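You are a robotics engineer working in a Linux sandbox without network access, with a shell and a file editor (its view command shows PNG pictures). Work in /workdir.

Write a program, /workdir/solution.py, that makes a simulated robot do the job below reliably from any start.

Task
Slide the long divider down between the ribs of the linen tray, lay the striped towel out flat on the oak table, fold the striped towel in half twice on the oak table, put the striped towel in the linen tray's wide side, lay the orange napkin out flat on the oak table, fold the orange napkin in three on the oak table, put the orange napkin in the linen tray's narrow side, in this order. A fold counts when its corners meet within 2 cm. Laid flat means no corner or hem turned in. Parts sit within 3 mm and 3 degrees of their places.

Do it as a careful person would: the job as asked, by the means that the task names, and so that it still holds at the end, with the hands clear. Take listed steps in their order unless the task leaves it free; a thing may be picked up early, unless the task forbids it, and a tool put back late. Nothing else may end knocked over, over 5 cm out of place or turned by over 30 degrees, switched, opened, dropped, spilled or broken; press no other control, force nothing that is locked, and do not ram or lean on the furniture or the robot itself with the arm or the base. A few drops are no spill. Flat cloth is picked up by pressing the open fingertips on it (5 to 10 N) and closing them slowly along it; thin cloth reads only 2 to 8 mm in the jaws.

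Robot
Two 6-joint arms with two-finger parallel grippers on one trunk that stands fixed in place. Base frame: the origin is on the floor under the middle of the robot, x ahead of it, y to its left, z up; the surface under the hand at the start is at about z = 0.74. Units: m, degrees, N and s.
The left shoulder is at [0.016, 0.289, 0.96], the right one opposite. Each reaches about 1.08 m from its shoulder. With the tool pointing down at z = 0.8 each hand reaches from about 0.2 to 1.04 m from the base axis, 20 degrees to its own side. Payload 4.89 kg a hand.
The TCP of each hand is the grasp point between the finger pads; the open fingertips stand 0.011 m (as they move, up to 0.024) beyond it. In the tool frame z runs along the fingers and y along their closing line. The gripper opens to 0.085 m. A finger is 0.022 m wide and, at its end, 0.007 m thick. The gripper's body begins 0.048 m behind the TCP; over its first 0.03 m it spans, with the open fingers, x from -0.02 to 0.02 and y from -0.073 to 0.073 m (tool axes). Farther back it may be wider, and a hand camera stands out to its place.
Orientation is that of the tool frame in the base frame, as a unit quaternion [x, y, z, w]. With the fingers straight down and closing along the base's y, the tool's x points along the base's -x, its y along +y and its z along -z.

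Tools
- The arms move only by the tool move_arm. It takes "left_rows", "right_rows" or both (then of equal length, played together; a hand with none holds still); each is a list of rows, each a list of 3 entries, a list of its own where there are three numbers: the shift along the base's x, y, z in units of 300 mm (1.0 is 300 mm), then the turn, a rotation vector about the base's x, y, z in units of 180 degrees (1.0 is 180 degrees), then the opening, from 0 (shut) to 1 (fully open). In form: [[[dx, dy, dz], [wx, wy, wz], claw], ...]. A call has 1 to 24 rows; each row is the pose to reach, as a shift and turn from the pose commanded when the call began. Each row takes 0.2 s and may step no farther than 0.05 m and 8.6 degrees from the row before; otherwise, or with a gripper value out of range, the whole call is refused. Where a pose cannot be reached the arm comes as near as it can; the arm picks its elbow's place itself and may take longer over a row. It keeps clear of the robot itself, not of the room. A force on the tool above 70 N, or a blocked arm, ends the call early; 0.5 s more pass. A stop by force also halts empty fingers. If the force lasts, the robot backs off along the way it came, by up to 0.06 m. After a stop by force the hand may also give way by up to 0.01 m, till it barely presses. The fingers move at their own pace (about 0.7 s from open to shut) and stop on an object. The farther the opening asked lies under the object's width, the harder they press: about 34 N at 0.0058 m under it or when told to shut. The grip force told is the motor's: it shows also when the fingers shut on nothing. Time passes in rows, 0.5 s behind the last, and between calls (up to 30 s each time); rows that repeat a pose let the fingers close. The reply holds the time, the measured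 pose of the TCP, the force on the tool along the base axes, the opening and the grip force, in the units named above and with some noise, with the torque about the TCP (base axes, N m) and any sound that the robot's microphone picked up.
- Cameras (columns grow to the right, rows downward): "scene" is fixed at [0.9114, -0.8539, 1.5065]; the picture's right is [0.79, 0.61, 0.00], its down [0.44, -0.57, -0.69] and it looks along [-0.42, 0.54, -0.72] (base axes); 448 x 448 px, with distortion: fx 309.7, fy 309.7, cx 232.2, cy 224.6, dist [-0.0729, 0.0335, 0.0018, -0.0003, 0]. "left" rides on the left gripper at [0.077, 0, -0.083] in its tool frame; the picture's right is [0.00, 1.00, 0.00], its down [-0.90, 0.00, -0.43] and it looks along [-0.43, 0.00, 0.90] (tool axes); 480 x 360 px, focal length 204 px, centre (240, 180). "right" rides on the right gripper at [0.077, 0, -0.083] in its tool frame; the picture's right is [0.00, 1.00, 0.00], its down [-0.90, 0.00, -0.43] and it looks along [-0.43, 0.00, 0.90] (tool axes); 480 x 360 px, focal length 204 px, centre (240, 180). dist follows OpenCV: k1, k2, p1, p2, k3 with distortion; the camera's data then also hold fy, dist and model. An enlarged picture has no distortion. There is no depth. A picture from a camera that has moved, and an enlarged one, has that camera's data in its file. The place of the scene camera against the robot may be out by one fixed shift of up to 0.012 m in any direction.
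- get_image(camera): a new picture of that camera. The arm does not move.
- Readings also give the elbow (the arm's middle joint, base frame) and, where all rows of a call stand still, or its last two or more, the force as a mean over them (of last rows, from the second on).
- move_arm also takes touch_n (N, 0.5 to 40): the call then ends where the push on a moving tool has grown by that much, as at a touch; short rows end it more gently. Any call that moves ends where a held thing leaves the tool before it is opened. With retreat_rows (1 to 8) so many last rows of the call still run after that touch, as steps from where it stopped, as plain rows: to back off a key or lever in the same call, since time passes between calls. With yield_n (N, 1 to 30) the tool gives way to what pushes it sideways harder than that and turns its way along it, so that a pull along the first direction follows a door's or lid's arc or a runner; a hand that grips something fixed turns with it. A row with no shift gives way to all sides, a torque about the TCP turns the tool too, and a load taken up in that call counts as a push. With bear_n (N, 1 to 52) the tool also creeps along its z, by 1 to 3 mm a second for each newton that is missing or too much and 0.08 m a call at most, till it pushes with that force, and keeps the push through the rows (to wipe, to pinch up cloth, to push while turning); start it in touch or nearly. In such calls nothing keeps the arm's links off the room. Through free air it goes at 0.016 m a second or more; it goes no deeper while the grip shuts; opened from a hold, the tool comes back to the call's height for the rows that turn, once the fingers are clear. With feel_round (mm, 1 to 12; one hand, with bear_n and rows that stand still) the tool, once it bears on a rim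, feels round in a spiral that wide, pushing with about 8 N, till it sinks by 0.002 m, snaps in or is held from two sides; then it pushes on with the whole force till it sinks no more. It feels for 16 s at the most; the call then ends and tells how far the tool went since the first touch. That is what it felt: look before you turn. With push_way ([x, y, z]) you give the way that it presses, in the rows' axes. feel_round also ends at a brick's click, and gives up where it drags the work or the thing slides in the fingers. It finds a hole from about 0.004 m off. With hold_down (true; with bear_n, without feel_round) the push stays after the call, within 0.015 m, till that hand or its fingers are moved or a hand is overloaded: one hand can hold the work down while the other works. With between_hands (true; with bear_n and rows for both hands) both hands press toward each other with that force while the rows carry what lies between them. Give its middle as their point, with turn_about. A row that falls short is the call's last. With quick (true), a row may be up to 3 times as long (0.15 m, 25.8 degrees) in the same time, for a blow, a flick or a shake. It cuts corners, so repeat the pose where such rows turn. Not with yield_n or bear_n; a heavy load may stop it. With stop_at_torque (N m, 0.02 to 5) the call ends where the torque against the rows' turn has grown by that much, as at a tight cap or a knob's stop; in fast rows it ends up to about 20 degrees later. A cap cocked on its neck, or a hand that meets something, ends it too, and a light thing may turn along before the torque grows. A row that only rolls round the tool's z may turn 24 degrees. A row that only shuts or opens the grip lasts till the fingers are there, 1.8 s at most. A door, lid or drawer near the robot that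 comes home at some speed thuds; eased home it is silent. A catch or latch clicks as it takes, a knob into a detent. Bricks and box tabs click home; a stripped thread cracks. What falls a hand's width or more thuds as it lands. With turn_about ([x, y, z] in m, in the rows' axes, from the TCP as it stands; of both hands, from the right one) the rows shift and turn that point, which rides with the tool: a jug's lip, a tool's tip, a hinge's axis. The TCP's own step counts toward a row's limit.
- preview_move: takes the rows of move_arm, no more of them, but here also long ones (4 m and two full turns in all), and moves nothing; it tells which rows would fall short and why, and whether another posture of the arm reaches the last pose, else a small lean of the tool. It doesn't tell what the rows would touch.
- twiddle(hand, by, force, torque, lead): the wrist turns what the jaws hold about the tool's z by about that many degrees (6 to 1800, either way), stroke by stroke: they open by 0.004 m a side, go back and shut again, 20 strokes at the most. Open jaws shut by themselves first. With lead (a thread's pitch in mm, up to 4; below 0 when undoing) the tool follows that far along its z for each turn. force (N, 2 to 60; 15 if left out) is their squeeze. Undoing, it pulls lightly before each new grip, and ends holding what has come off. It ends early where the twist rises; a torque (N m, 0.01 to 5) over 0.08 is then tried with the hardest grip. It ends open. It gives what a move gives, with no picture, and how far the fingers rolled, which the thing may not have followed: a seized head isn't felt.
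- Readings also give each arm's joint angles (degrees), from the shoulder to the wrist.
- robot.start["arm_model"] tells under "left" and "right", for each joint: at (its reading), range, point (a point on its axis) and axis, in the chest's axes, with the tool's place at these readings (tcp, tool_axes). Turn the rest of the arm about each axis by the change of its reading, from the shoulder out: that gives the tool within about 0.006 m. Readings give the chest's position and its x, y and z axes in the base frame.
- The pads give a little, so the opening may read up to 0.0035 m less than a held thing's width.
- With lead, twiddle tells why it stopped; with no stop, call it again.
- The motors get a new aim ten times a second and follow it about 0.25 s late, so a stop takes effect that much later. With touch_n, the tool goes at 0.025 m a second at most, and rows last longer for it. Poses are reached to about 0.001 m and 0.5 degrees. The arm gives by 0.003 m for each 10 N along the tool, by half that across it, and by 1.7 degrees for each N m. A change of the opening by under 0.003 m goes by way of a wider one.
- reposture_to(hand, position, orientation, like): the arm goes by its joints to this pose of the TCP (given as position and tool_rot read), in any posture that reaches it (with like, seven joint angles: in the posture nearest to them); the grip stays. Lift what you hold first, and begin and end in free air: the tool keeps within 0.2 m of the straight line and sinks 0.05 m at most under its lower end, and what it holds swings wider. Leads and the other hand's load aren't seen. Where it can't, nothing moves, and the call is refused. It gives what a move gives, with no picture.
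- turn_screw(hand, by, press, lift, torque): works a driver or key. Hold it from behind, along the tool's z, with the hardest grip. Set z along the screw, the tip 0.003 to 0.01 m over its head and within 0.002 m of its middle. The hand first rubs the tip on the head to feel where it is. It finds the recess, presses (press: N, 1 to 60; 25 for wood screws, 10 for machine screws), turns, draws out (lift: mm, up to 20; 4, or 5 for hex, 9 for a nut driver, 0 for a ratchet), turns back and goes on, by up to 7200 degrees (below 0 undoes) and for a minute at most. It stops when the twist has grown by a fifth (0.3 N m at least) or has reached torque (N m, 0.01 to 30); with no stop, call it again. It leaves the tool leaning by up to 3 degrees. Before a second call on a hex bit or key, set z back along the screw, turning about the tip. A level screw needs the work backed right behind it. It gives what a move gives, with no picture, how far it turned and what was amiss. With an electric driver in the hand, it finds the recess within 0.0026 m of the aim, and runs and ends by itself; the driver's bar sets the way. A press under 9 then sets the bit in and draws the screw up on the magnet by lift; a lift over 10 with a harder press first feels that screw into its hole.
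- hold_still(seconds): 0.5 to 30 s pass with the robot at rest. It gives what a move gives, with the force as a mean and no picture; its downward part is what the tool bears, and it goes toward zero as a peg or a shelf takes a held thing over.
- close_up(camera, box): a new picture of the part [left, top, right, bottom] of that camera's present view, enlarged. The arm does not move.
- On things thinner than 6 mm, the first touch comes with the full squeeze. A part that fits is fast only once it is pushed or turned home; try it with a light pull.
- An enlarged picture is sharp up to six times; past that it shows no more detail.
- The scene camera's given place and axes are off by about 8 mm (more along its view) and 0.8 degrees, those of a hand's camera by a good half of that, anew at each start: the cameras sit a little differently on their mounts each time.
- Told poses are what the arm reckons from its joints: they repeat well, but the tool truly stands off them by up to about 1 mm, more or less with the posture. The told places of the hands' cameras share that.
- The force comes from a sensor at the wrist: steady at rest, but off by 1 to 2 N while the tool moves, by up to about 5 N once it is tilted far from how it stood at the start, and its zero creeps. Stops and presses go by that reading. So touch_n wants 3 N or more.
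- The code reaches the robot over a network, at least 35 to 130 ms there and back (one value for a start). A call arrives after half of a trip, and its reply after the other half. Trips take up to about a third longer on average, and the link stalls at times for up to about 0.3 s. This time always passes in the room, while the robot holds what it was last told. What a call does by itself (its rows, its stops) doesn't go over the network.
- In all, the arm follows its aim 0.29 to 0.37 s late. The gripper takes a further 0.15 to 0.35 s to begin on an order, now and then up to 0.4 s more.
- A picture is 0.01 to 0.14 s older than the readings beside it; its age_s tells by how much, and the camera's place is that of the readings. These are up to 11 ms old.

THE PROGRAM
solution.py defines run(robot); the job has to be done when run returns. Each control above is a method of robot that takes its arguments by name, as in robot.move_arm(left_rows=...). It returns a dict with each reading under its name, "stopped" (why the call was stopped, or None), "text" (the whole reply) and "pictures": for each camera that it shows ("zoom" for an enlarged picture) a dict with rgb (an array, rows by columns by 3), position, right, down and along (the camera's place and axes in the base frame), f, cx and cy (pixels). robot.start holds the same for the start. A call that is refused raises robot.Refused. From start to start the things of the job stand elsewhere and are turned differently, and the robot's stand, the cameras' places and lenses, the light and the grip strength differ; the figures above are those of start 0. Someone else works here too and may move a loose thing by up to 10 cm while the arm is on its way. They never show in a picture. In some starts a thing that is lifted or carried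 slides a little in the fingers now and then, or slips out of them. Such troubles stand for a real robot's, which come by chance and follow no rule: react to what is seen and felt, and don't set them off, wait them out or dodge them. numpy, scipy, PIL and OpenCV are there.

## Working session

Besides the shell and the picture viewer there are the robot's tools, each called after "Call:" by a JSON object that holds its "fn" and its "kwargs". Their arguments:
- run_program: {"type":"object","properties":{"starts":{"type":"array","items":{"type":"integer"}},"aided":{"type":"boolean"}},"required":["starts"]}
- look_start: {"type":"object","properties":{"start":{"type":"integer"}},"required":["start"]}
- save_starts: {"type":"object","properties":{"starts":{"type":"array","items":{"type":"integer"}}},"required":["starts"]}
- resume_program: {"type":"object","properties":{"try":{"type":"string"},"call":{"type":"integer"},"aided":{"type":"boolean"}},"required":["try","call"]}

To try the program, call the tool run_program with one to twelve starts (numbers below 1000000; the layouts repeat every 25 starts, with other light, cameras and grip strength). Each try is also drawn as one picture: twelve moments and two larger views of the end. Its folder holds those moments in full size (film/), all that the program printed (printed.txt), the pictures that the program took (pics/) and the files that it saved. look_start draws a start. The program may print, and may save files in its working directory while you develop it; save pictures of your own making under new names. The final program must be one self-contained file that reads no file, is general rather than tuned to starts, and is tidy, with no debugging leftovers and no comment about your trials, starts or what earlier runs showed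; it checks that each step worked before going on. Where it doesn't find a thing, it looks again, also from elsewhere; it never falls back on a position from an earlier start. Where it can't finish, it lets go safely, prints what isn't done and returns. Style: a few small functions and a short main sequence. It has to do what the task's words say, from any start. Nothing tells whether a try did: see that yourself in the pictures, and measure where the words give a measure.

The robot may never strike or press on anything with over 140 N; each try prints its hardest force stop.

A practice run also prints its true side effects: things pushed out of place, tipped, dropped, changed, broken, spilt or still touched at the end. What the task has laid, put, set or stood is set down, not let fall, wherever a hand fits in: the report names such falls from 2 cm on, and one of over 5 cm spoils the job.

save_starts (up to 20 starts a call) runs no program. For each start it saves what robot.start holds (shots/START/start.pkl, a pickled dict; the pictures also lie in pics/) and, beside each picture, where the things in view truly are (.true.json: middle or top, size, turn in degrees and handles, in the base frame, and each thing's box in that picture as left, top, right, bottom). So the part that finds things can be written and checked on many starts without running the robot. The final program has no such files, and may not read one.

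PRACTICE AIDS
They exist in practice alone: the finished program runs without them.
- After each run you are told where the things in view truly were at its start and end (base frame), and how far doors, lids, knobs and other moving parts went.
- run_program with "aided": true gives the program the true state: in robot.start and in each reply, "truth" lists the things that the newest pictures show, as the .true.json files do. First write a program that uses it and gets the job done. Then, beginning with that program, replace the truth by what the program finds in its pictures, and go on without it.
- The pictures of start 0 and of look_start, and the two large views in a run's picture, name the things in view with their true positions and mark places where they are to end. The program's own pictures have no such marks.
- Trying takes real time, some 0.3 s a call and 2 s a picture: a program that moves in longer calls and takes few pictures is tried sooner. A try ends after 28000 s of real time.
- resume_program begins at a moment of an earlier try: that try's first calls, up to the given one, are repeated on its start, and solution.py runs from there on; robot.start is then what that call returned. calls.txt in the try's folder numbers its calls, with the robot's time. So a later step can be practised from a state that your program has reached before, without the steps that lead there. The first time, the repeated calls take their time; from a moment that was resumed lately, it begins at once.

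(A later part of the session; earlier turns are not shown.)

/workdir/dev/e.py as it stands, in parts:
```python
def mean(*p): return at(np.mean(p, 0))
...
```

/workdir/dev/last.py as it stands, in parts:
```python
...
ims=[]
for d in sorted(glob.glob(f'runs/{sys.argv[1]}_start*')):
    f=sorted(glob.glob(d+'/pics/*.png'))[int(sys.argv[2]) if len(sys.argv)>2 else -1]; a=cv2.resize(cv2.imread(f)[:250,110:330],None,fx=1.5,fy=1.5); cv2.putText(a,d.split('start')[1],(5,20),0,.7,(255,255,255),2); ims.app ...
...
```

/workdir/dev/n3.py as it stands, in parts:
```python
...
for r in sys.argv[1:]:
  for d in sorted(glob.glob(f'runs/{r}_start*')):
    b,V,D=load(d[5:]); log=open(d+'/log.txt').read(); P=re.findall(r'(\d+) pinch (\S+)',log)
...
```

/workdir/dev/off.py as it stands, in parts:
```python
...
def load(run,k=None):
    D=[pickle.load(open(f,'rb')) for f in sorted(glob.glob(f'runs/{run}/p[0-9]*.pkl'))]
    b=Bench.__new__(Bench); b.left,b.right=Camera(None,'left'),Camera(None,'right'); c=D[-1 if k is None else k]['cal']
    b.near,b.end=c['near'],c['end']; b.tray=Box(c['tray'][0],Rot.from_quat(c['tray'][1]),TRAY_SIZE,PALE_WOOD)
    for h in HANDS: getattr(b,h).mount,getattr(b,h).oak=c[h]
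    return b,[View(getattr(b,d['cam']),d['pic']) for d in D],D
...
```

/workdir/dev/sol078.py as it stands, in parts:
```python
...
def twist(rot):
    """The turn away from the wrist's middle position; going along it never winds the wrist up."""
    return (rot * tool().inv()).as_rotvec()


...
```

View /tmp/a.png

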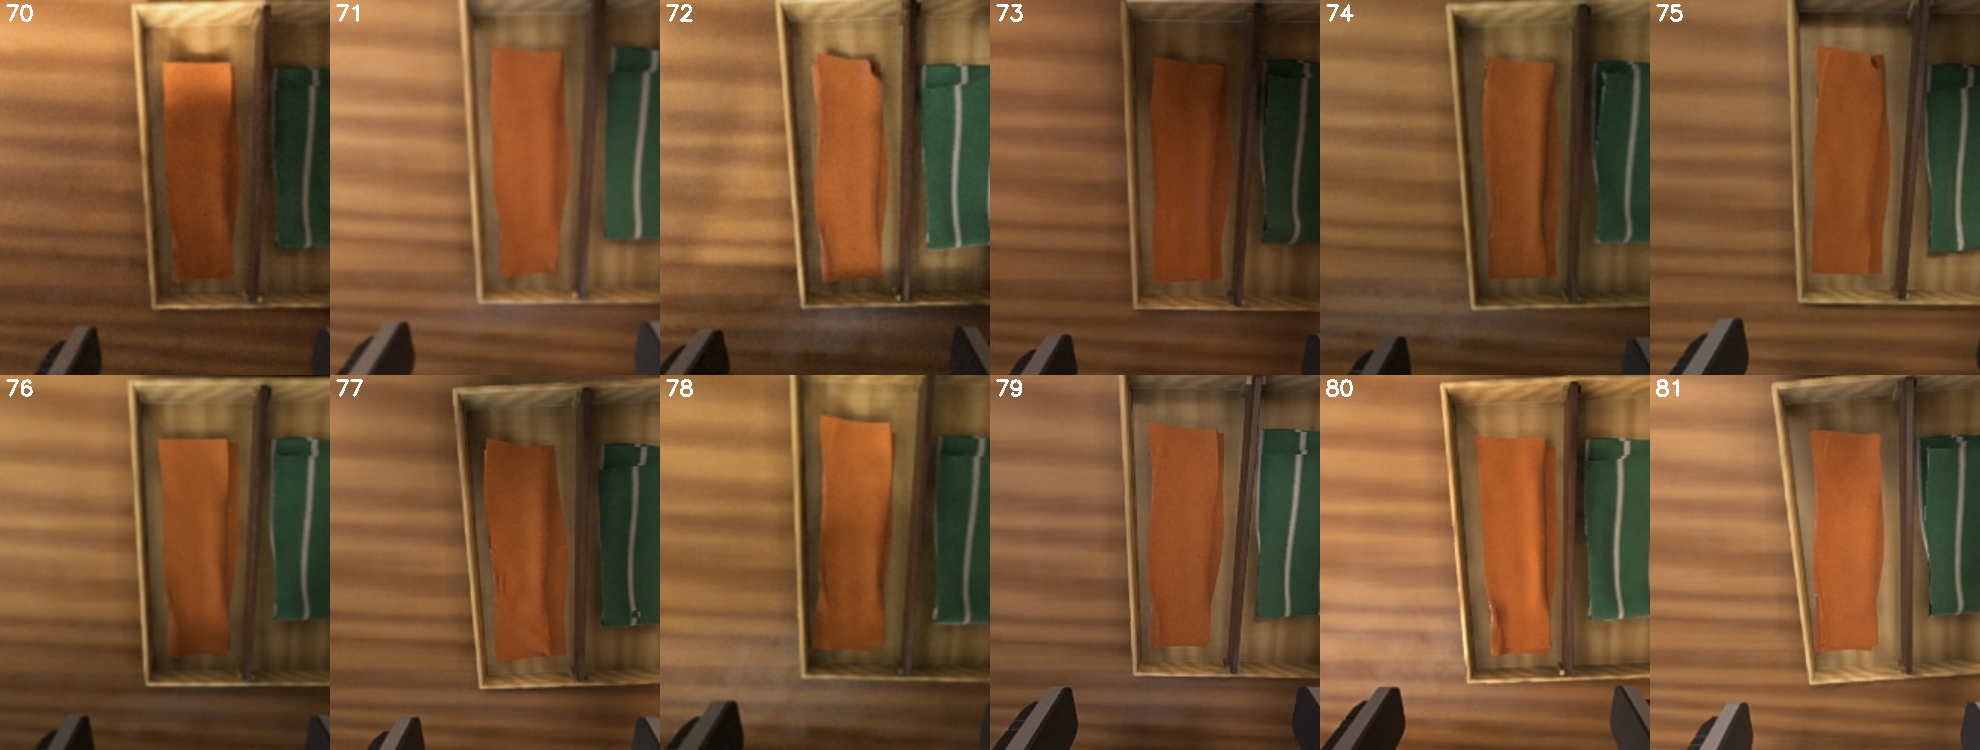

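```bash
cd /workdir; ls runs/078_start77/ runs/078_start77/film | head -40; ls runs/078_start77/pics | tail -12; cat $(ls runs/078_start77/pics/*.json | tail -1)
cat > dev/top.py <<'E'
# python3 dev/top.py RUN idx starts.. : top view (2 px/mm... ) of the napkin in a picture, with a 2 cm grid
import sys,glob,cv2,json,numpy as np
ims=[]; idx=int(sys.argv[2])
for s in sys.argv[3:] or [d.split('start')[1] for d in sorted(glob.glob(f'runs/{sys.argv[1]}_start*'))]:
    f=sorted(glob.glob(f'runs/{sys.argv[1]}_start{s}/pics/*.png'))[idx]; a=cv2.imread(f); c=json.load(open(f[:-4]+'.json'))
    A=np.array([c['right'],c['down'],c['along']]); e=np.array(c['position'])
    def warp(P):
        q=(P-e)@A.T; uv=np.array([c['cx'],c['cy']])-.5+c['f']*q[...,:2]/q[...,2:]; return cv2.remap(a,np.float32(uv),None,cv2.INTER_CUBIC)
    ray=A[2]+A[1]*np.tan(np.radians(-17.5)); m=e+ray*(0.75-e[2])/ray[2]
    x,y=np.mgrid[-.15:.17:.0005,-.07:.07:.0005]; w=warp(np.dstack([x+m[0],y+m[1],x*0+.75]))
    g=np.float32(w); mu=g[200:400,100:180].mean((0,1)); w=np.uint8(np.clip((g-mu)*2.2+mu*150/mu.max(),0,255))
    for k in range(0,w.shape[1],20): w[-6-6*(k%40==0):,k]=255; w[:6+6*(k%40==0),k]=255
    cv2.putText(w,s,(5,40),0,.7,(255,255,255),2); ims.append(w)
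while len(ims)%6: ims.append(w*0)
cv2.imwrite('/tmp/a.png',np.vstack([np.hstack(ims[i:i+6]) for i in range(0,len(ims),6)]))
E
python3 dev/top.py 078 -1
```

```text
runs/078_start77/:
calls.txt
film
film.png
pics
printed.txt
solution.py

runs/078_start77/film:
00_0s.png
01_37s.png
02_67s.png
03_105s.png
04_155s.png
05_220s.png
06_273s.png
07_380s.png
08_527s.png
09_689s.png
10_766s.png
11_875s.png
523_zoom.json
523_zoom.png
524_zoom.json
524_zoom.png
535_left.json
535_left.png
543_left.json
543_left.png
551_left.json
551_left.png
568_left.json
568_left.png
{"position": [0.6621, 0.2811, 1.18], "right": [-0.001, 1.0, 0.0011], "down": [0.9532, 0.0006, 0.3023], "along": [0.3023, 0.0013, -0.9532], "f": 204.5, "cx": 240.0, "cy": 180.0, "age_s": 0.046}
```

View /tmp/a.png

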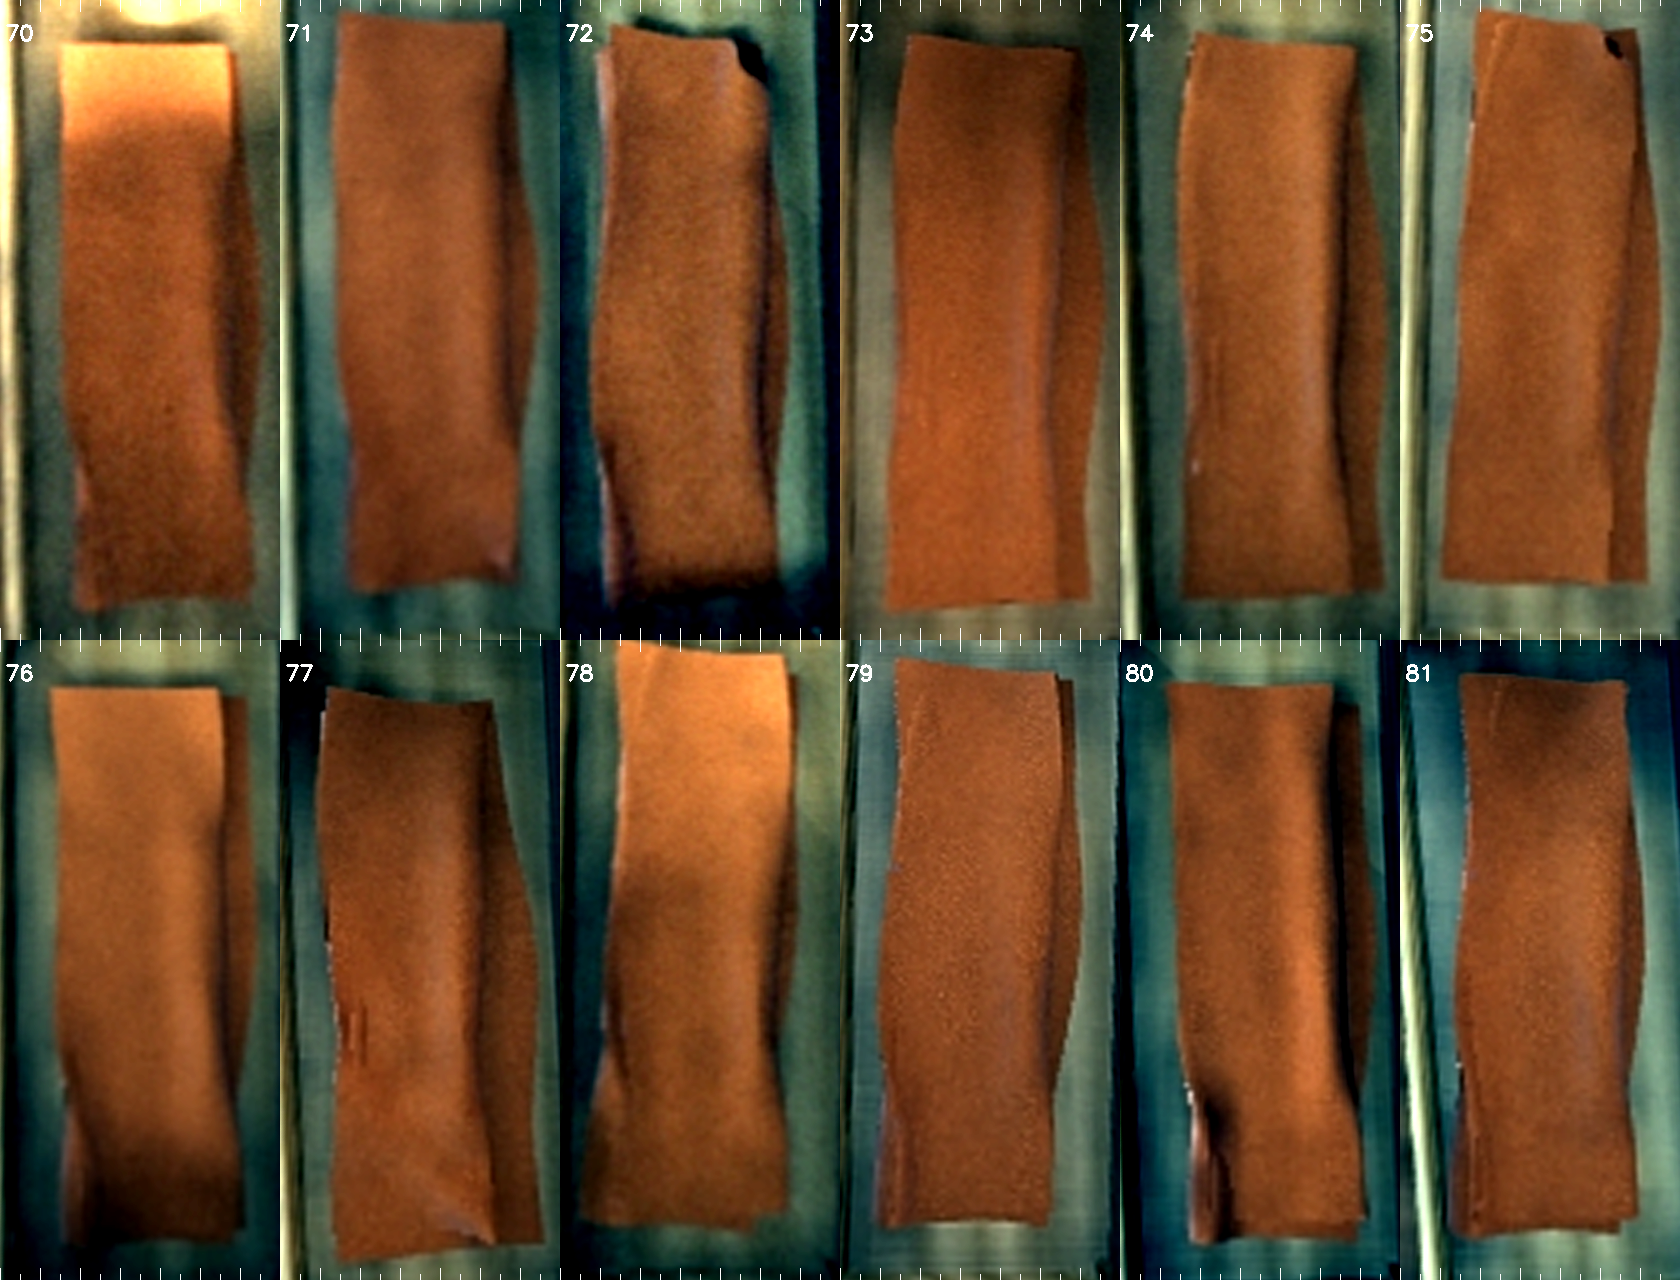

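```bash
cd /workdir; cat > dev/top.py <<'E'
# python3 dev/top.py RUN which starts.. : top view (2 px/mm) of the napkin; which = end | f3 | edge
import sys,glob,cv2,json,numpy as np
ims=[]; which=sys.argv[2]
for d in sorted(sum([glob.glob(f'runs/{r}_start*') for r in sys.argv[1].split(',')],[])):
    s=d.split('start')[1]
    if sys.argv[3:] and s not in sys.argv[3:]: continue
    fs=sorted(glob.glob(d+'/pics/*.png')); z=max([i for i,f in enumerate(fs) if 'zoom' in f] or [0])
    while 'zoom' in fs[z]: z-=1
    f=fs[{'end':-1,'edge':-2,'f3':z-1}.get(which) or int(which)]; a=cv2.imread(f); c=json.load(open(f[:-4]+'.json'))
    A=np.array([c['right'],c['down'],c['along']]); e=np.array(c['position'])
    def warp(P):
        q=(P-e)@A.T; uv=np.array([c['cx'],c['cy']])-.5+c['f']*q[...,:2]/q[...,2:]; return cv2.remap(a,np.float32(uv),None,cv2.INTER_CUBIC)
    ray=A[2]+A[1]*np.tan(np.radians(-17.5)); m=e+ray*(0.75-e[2])/ray[2]
    x,y=np.mgrid[-.15:.17:.0005,-.07:.07:.0005]
    if which=='f3': x,y=y-0.005,-x
    if which=='edge': x,y=y,-x+0.02
    w=warp(np.dstack([x+m[0],y+m[1],x*0+.75]))
    g=np.float32(w); mu=g[200:400,100:180].mean((0,1)); w=np.uint8(np.clip((g-mu)*2.2+mu*150/mu.max(),0,255))
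    for k in range(0,w.shape[1],20): w[-6-6*(k%40==0):,k]=255; w[:6+6*(k%40==0),k]=255
    cv2.putText(w,d[5:8]+' '+s,(5,40),0,.7,(255,255,255),2); ims.append(w)
while len(ims)%6: ims.append(w*0)
cv2.imwrite(f'/tmp/{which}.png',np.vstack([np.hstack(ims[i:i+6]) for i in range(0,len(ims),6)]))
E
python3 dev/top.py 078 f3; python3 dev/top.py 078 edge; cat dev/hook.py dev/x0.py; ls dev
```

```text
# ================= debug hook
import pickle, traceback
np.set_printoptions(precision=1, suppress=True, linewidth=250)
KNOWN, REC, CLOCK, W = {}, [], [0], []
def log(*a):
    with open("log.txt", "a") as f: print("%4.0f" % CLOCK[0], *a, file=f)
def mm(v, d=0): return str(np.round(np.asarray(v, float) * 1000, d).astype(float if d else int).tolist()).replace(" ", "")
class Spy:
    def __init__(s, robot): s.robot, s.start, s.Refused, s.n = robot, robot.start, robot.Refused, 0; s.keep("start", {}, robot.start)
    def keep(s, name, kw, rep):
        KNOWN.update({x["name"]: x for x in (rep.get("truth") or [])}); CLOCK[0] = rep.get("time", CLOCK[0])
        if name in ("get_image", "close_up"):
            for p in rep["pictures"].values():
                pickle.dump(dict(pic=p, truth=rep.get("truth"), cam=kw["camera"], t=CLOCK[0], call=s.n, who=[f.name for f in traceback.extract_stack()][-9:-2], cal=STATE()), open("p%03d.pkl" % len(REC), "wb")); REC.append(1)
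        elif name == "move_arm":
            W.append(mm([rep[h + "_gripper_width"] for h in HANDS], 1))
            extra = [l for l in rep["text"].split("\n") if not l.startswith(("left_", "right_", "chest", "time", "left joints", "right joints", "hardest")) and "stops so far" not in l]
            if extra and not ("held thing" in rep["text"] and min(r[-1][2] for k, r in kw.items() if k.endswith("rows")) > 0): log("  !", " | ".join(extra).replace("; the commanded pose is now the measured one", " CP").replace("approached as far as the arm can", "")[:200])
    def __getattr__(s, name):
        def call(**kw): s.n += 1; rep = getattr(s.robot, name)(**kw); s.keep(name, kw, rep); return rep
        return call
B = []
def STATE(): return B and dict(near=B[0].near, end=B[0].end, tray=B[0].tray and (B[0].tray.centre, B[0].tray.rot.as_quat()), left=(B[0].left.mount, B[0].left.oak.copy()), right=(B[0].right.mount, B[0].right.oak.copy()))
_init = Bench.__init__
def _i(s, r): _init(s, r); B.append(s)
Bench.__init__ = _i
def wrap(name, after):
    f = globals()[name]
    def g(*a, **k):
        try: r = f(*a, **k)
        except (Again, Failed) as e: log("RAISE", name, repr(e), W[-3:]); raise
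        try: after(r, *a, **k)
        except Exception as e: log("hookerr", name, repr(e))
        return r
    globals()[name] = g
def rel(box):
    if box.size is TRAY_SIZE or not B[0].tray: return mm(box.centre[:2], 1) + " %.2f" % heading(box.rot.apply(X))
    t = B[0].tray; return mm(t.rot.inv().apply(box.centre - at(t.point(Y * SLOT), 0.03)), 1) + mm((t.rot.inv() * box.rot).as_euler("xyz", degrees=True) / 1000, 2)
wrap("fit", lambda r, box, views, free, spans, cameras=(): log("fit", "T" if box.size is TRAY_SIZE else "D", len(REC), len(views), mm(spans[-1]), rel(r[0]), "%.2f" % r[1], *(mm(c.mount, 1) for c in cameras)))
wrap("carry", lambda r, *a, **k: log("carry", rel(r), mm(B[0].arms.width("left"), 1)))
wrap("survey", lambda r, b: log("table", mm([b.near, b.end], 1), KNOWN.get("oak table", {}).get("top"), KNOWN.get("linen tray", {}).get("centre")))
def guarded(f):
    def g(robot):
        try: f(robot)
        except Exception: log("EXC", traceback.format_exc()[-700:])
    return g
def own(c): return np.array(KNOWN[c.name]["own_corners"])
def _f(r, b, c, *a):
    if c.name not in KNOWN: return log("see", len(REC) - 1, c.name[0], mm(c.misfit(0, 0)))
    T = np.array(KNOWN[c.name]["corners"]); d = c.corners[:, :2] - T[length(T[None, :, :2] - c.corners[:, None, :2]).argmin(1), :2]; o = own(c)
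    log("see", len(REC) - 1, traceback.extract_stack()[-4].name, c.name[0], mm(middle(*c.corners)[:2] - b.place(0)[:2]), "sides", mm(c.misfit(0, 0)), "own", mm(length(o - np.roll(o, 1, 0))), "open", KNOWN[c.name]["lies_open"], "top", mm(KNOWN[c.name]["top_z"] - TABLE), "err", mm(length(d)))
wrap("find", _f)
def score(c, stage, seen=False):
    if c.name not in KNOWN: return ""
    o = own(c); T = np.array(KNOWN[c.name]["corners"])
    if c.name[0] == "o":
        v = level(o[3] - o[2]); u = np.cross(v, UP)
        if np.ptp(o[:, 2]) > 0.06: return "D" + mm([length(o[3] - o[0]), length(o[2] - o[1])])
        s = "H" + mm([(o[3] - o[0]) @ u, (o[2] - o[1]) @ u]) + "lat" + mm([(o[0] - o[3]) @ v, (o[1] - o[2]) @ v])
        if seen:
            w = c.spots @ v; A, Z = (c.spots[abs(w - e) < 0.012] @ u for e in (w.max() - 0.018, w.min() + 0.018))
            s += "in" + mm([o[0] @ u - A.min(), o[1] @ u - Z.min(), Z.max() - o[2] @ u, A.max() - o[3] @ u])
        return s
    if not seen and stage == "stow": return "D" + mm(length(o - np.median(o, 0)))
    if stage == "fold_lengthwise":
        v = level(o[0] - o[3]); u = np.cross(v, UP); return "E" + mm([[(o[i] - o[j]) @ u, (o[i] - o[j]) @ v] for i, j in ((1, 0), (2, 3))])
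    u = level(np.subtract(*c.ends(-Y if stage == "fold_across" else X))); v = np.cross(UP, u)
    return "E" + mm([[(o[i] - o[3]) @ u, (o[i] - o[3]) @ v] for i in range(3)]) + "max" + mm(length(o[:, None, :2] - o[None, :, :2]).max())
def _a(r, b, step, *things):
    n = step.__name__; extra = ""
    if n.startswith("fold") or n == "stow": extra = score(things[0], n, True)
    if n == "stow" and things[0].name in KNOWN:
        T = b.tray.rot.inv().apply(np.array(KNOWN[things[0].name]["corners"]) - b.tray.point(Y * things[1])); extra += " x" + mm([T[:, 0].min(), T[:, 0].max()]) + "y" + mm([T[:, 1].min(), T[:, 1].max()]) + "top" + mm(KNOWN[things[0].name]["top_z"] - TABLE)
    if n == "flatten" and things[0].name in KNOWN: extra = KNOWN[things[0].name]["lies_open"]
    log("DONE", n, extra)
_sv = survey; survey.__name__ = "survey"
wrap("attempt", _a)
wrap("pinch", lambda r, b, *a: log("pinch", mm([b.arms.width(h) for h in HANDS], 1)))
wrap("take_by_end", lambda r, b, c, *o: log("bite", mm(b.arms.width("left"), 1), "over", mm(c.side(Y)[:2, 1] - b.end), c.name in KNOWN and mm(np.sort(np.array(KNOWN[c.name]["corners"])[:, 1])[2:] - KNOWN["oak table"]["top"][1] - 0.6)))
wrap("hem_corner", lambda r, b, cam, p, c: log("hem", mm((r[0] - p)[:2]), c.name in KNOWN and mm((r[0] - own(c)[3 if cam.hand == "left" else 2])[:2]) + " flap" + mm(own(c)[:2, 2] - TABLE), "" if r[1] else "PRINT uneven"))
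_run = run
def print(*a, **k):
    import builtins; builtins.print(*a, **k)
    if not k: log("PRINT", str(a[0])[:130])
run = guarded(lambda robot: _run(Spy(robot)))
_lg = let_go
def peek(tag):
    fr = [f for f in traceback.extract_stack() if f.name.startswith("fold") or f.name == "stow"][-1].name
    B[0].arms.robot.get_image(camera="left"); log("PEEK", tag, fr, len(REC) - 1, score(CUR[0], fr))
def let_go(*a, **k):
    _lg(*a, **k)
def VAR(): return B[0].end > 0.7
ONLY = None
_at = attempt
def attempt(b, step, *things):
    if ONLY and things and (things[0].name[0] if step.__name__ != "push_back" else "s") != ONLY(): return
    return _at(b, step, *things)
CUR = [None]
_fi = find
def find(b, c, *a): CUR[0] = c; return _fi(b, c, *a)
DROP = []
_pu = pick_up_divider
def pick_up_divider(b):
    d = _pu(b)
    if DROP and DROP.pop():
        rng = np.random.default_rng(int(b.tray.centre[0] * 1e5)); t = rng.uniform(0.15, 1); seat = at(b.tray.point(Y * SLOT), 0.085)
        d = carry(b.arms, d, (at(d.centre, 0.09), d.rot))
        carry(b.arms, d, (d.centre + (seat - d.centre) * t, turn(UP, heading(d.rot.apply(X)) * (1 - t)) * turn(X, rng.choice([-12, 12])))); b.arms.shift(["left"], 0, 0.02, hold=3); log("PRINT drop at %.2f" % t); raise Again("test drop")
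    return d
at.sh
b.sh
base.py
c1.py
cloth1.py
cloth2.py
cloth3.py
crop.py
dbg.py
dv.py
dw.py
e.py
e.sh
e1.py
e10.py
e11.py
e12.py
e13.py
e2.py
e20.py
e25.py
e26.py
e28.py
e3.py
e33.py
e38.py
e39.py
e4.py
e42.py
e43.py
e5.py
e6.py
e7.py
e8.py
e9.py
ed.py
final.sh
h.py
hook.py
ins.py
last.py
lay.py
m1.py
mont.py
n1.py
n2.py
n3.py
n4.py
n5.py
n6.py
n7.py
n8.py
off.py
p
pq.py
r.py
res.py
s.sh
sol071.py
sol078.py
sum.py
t5.py
t6.py
t7.py
t8.py
top.py
v.py
w.py
x.py
x0.py
```

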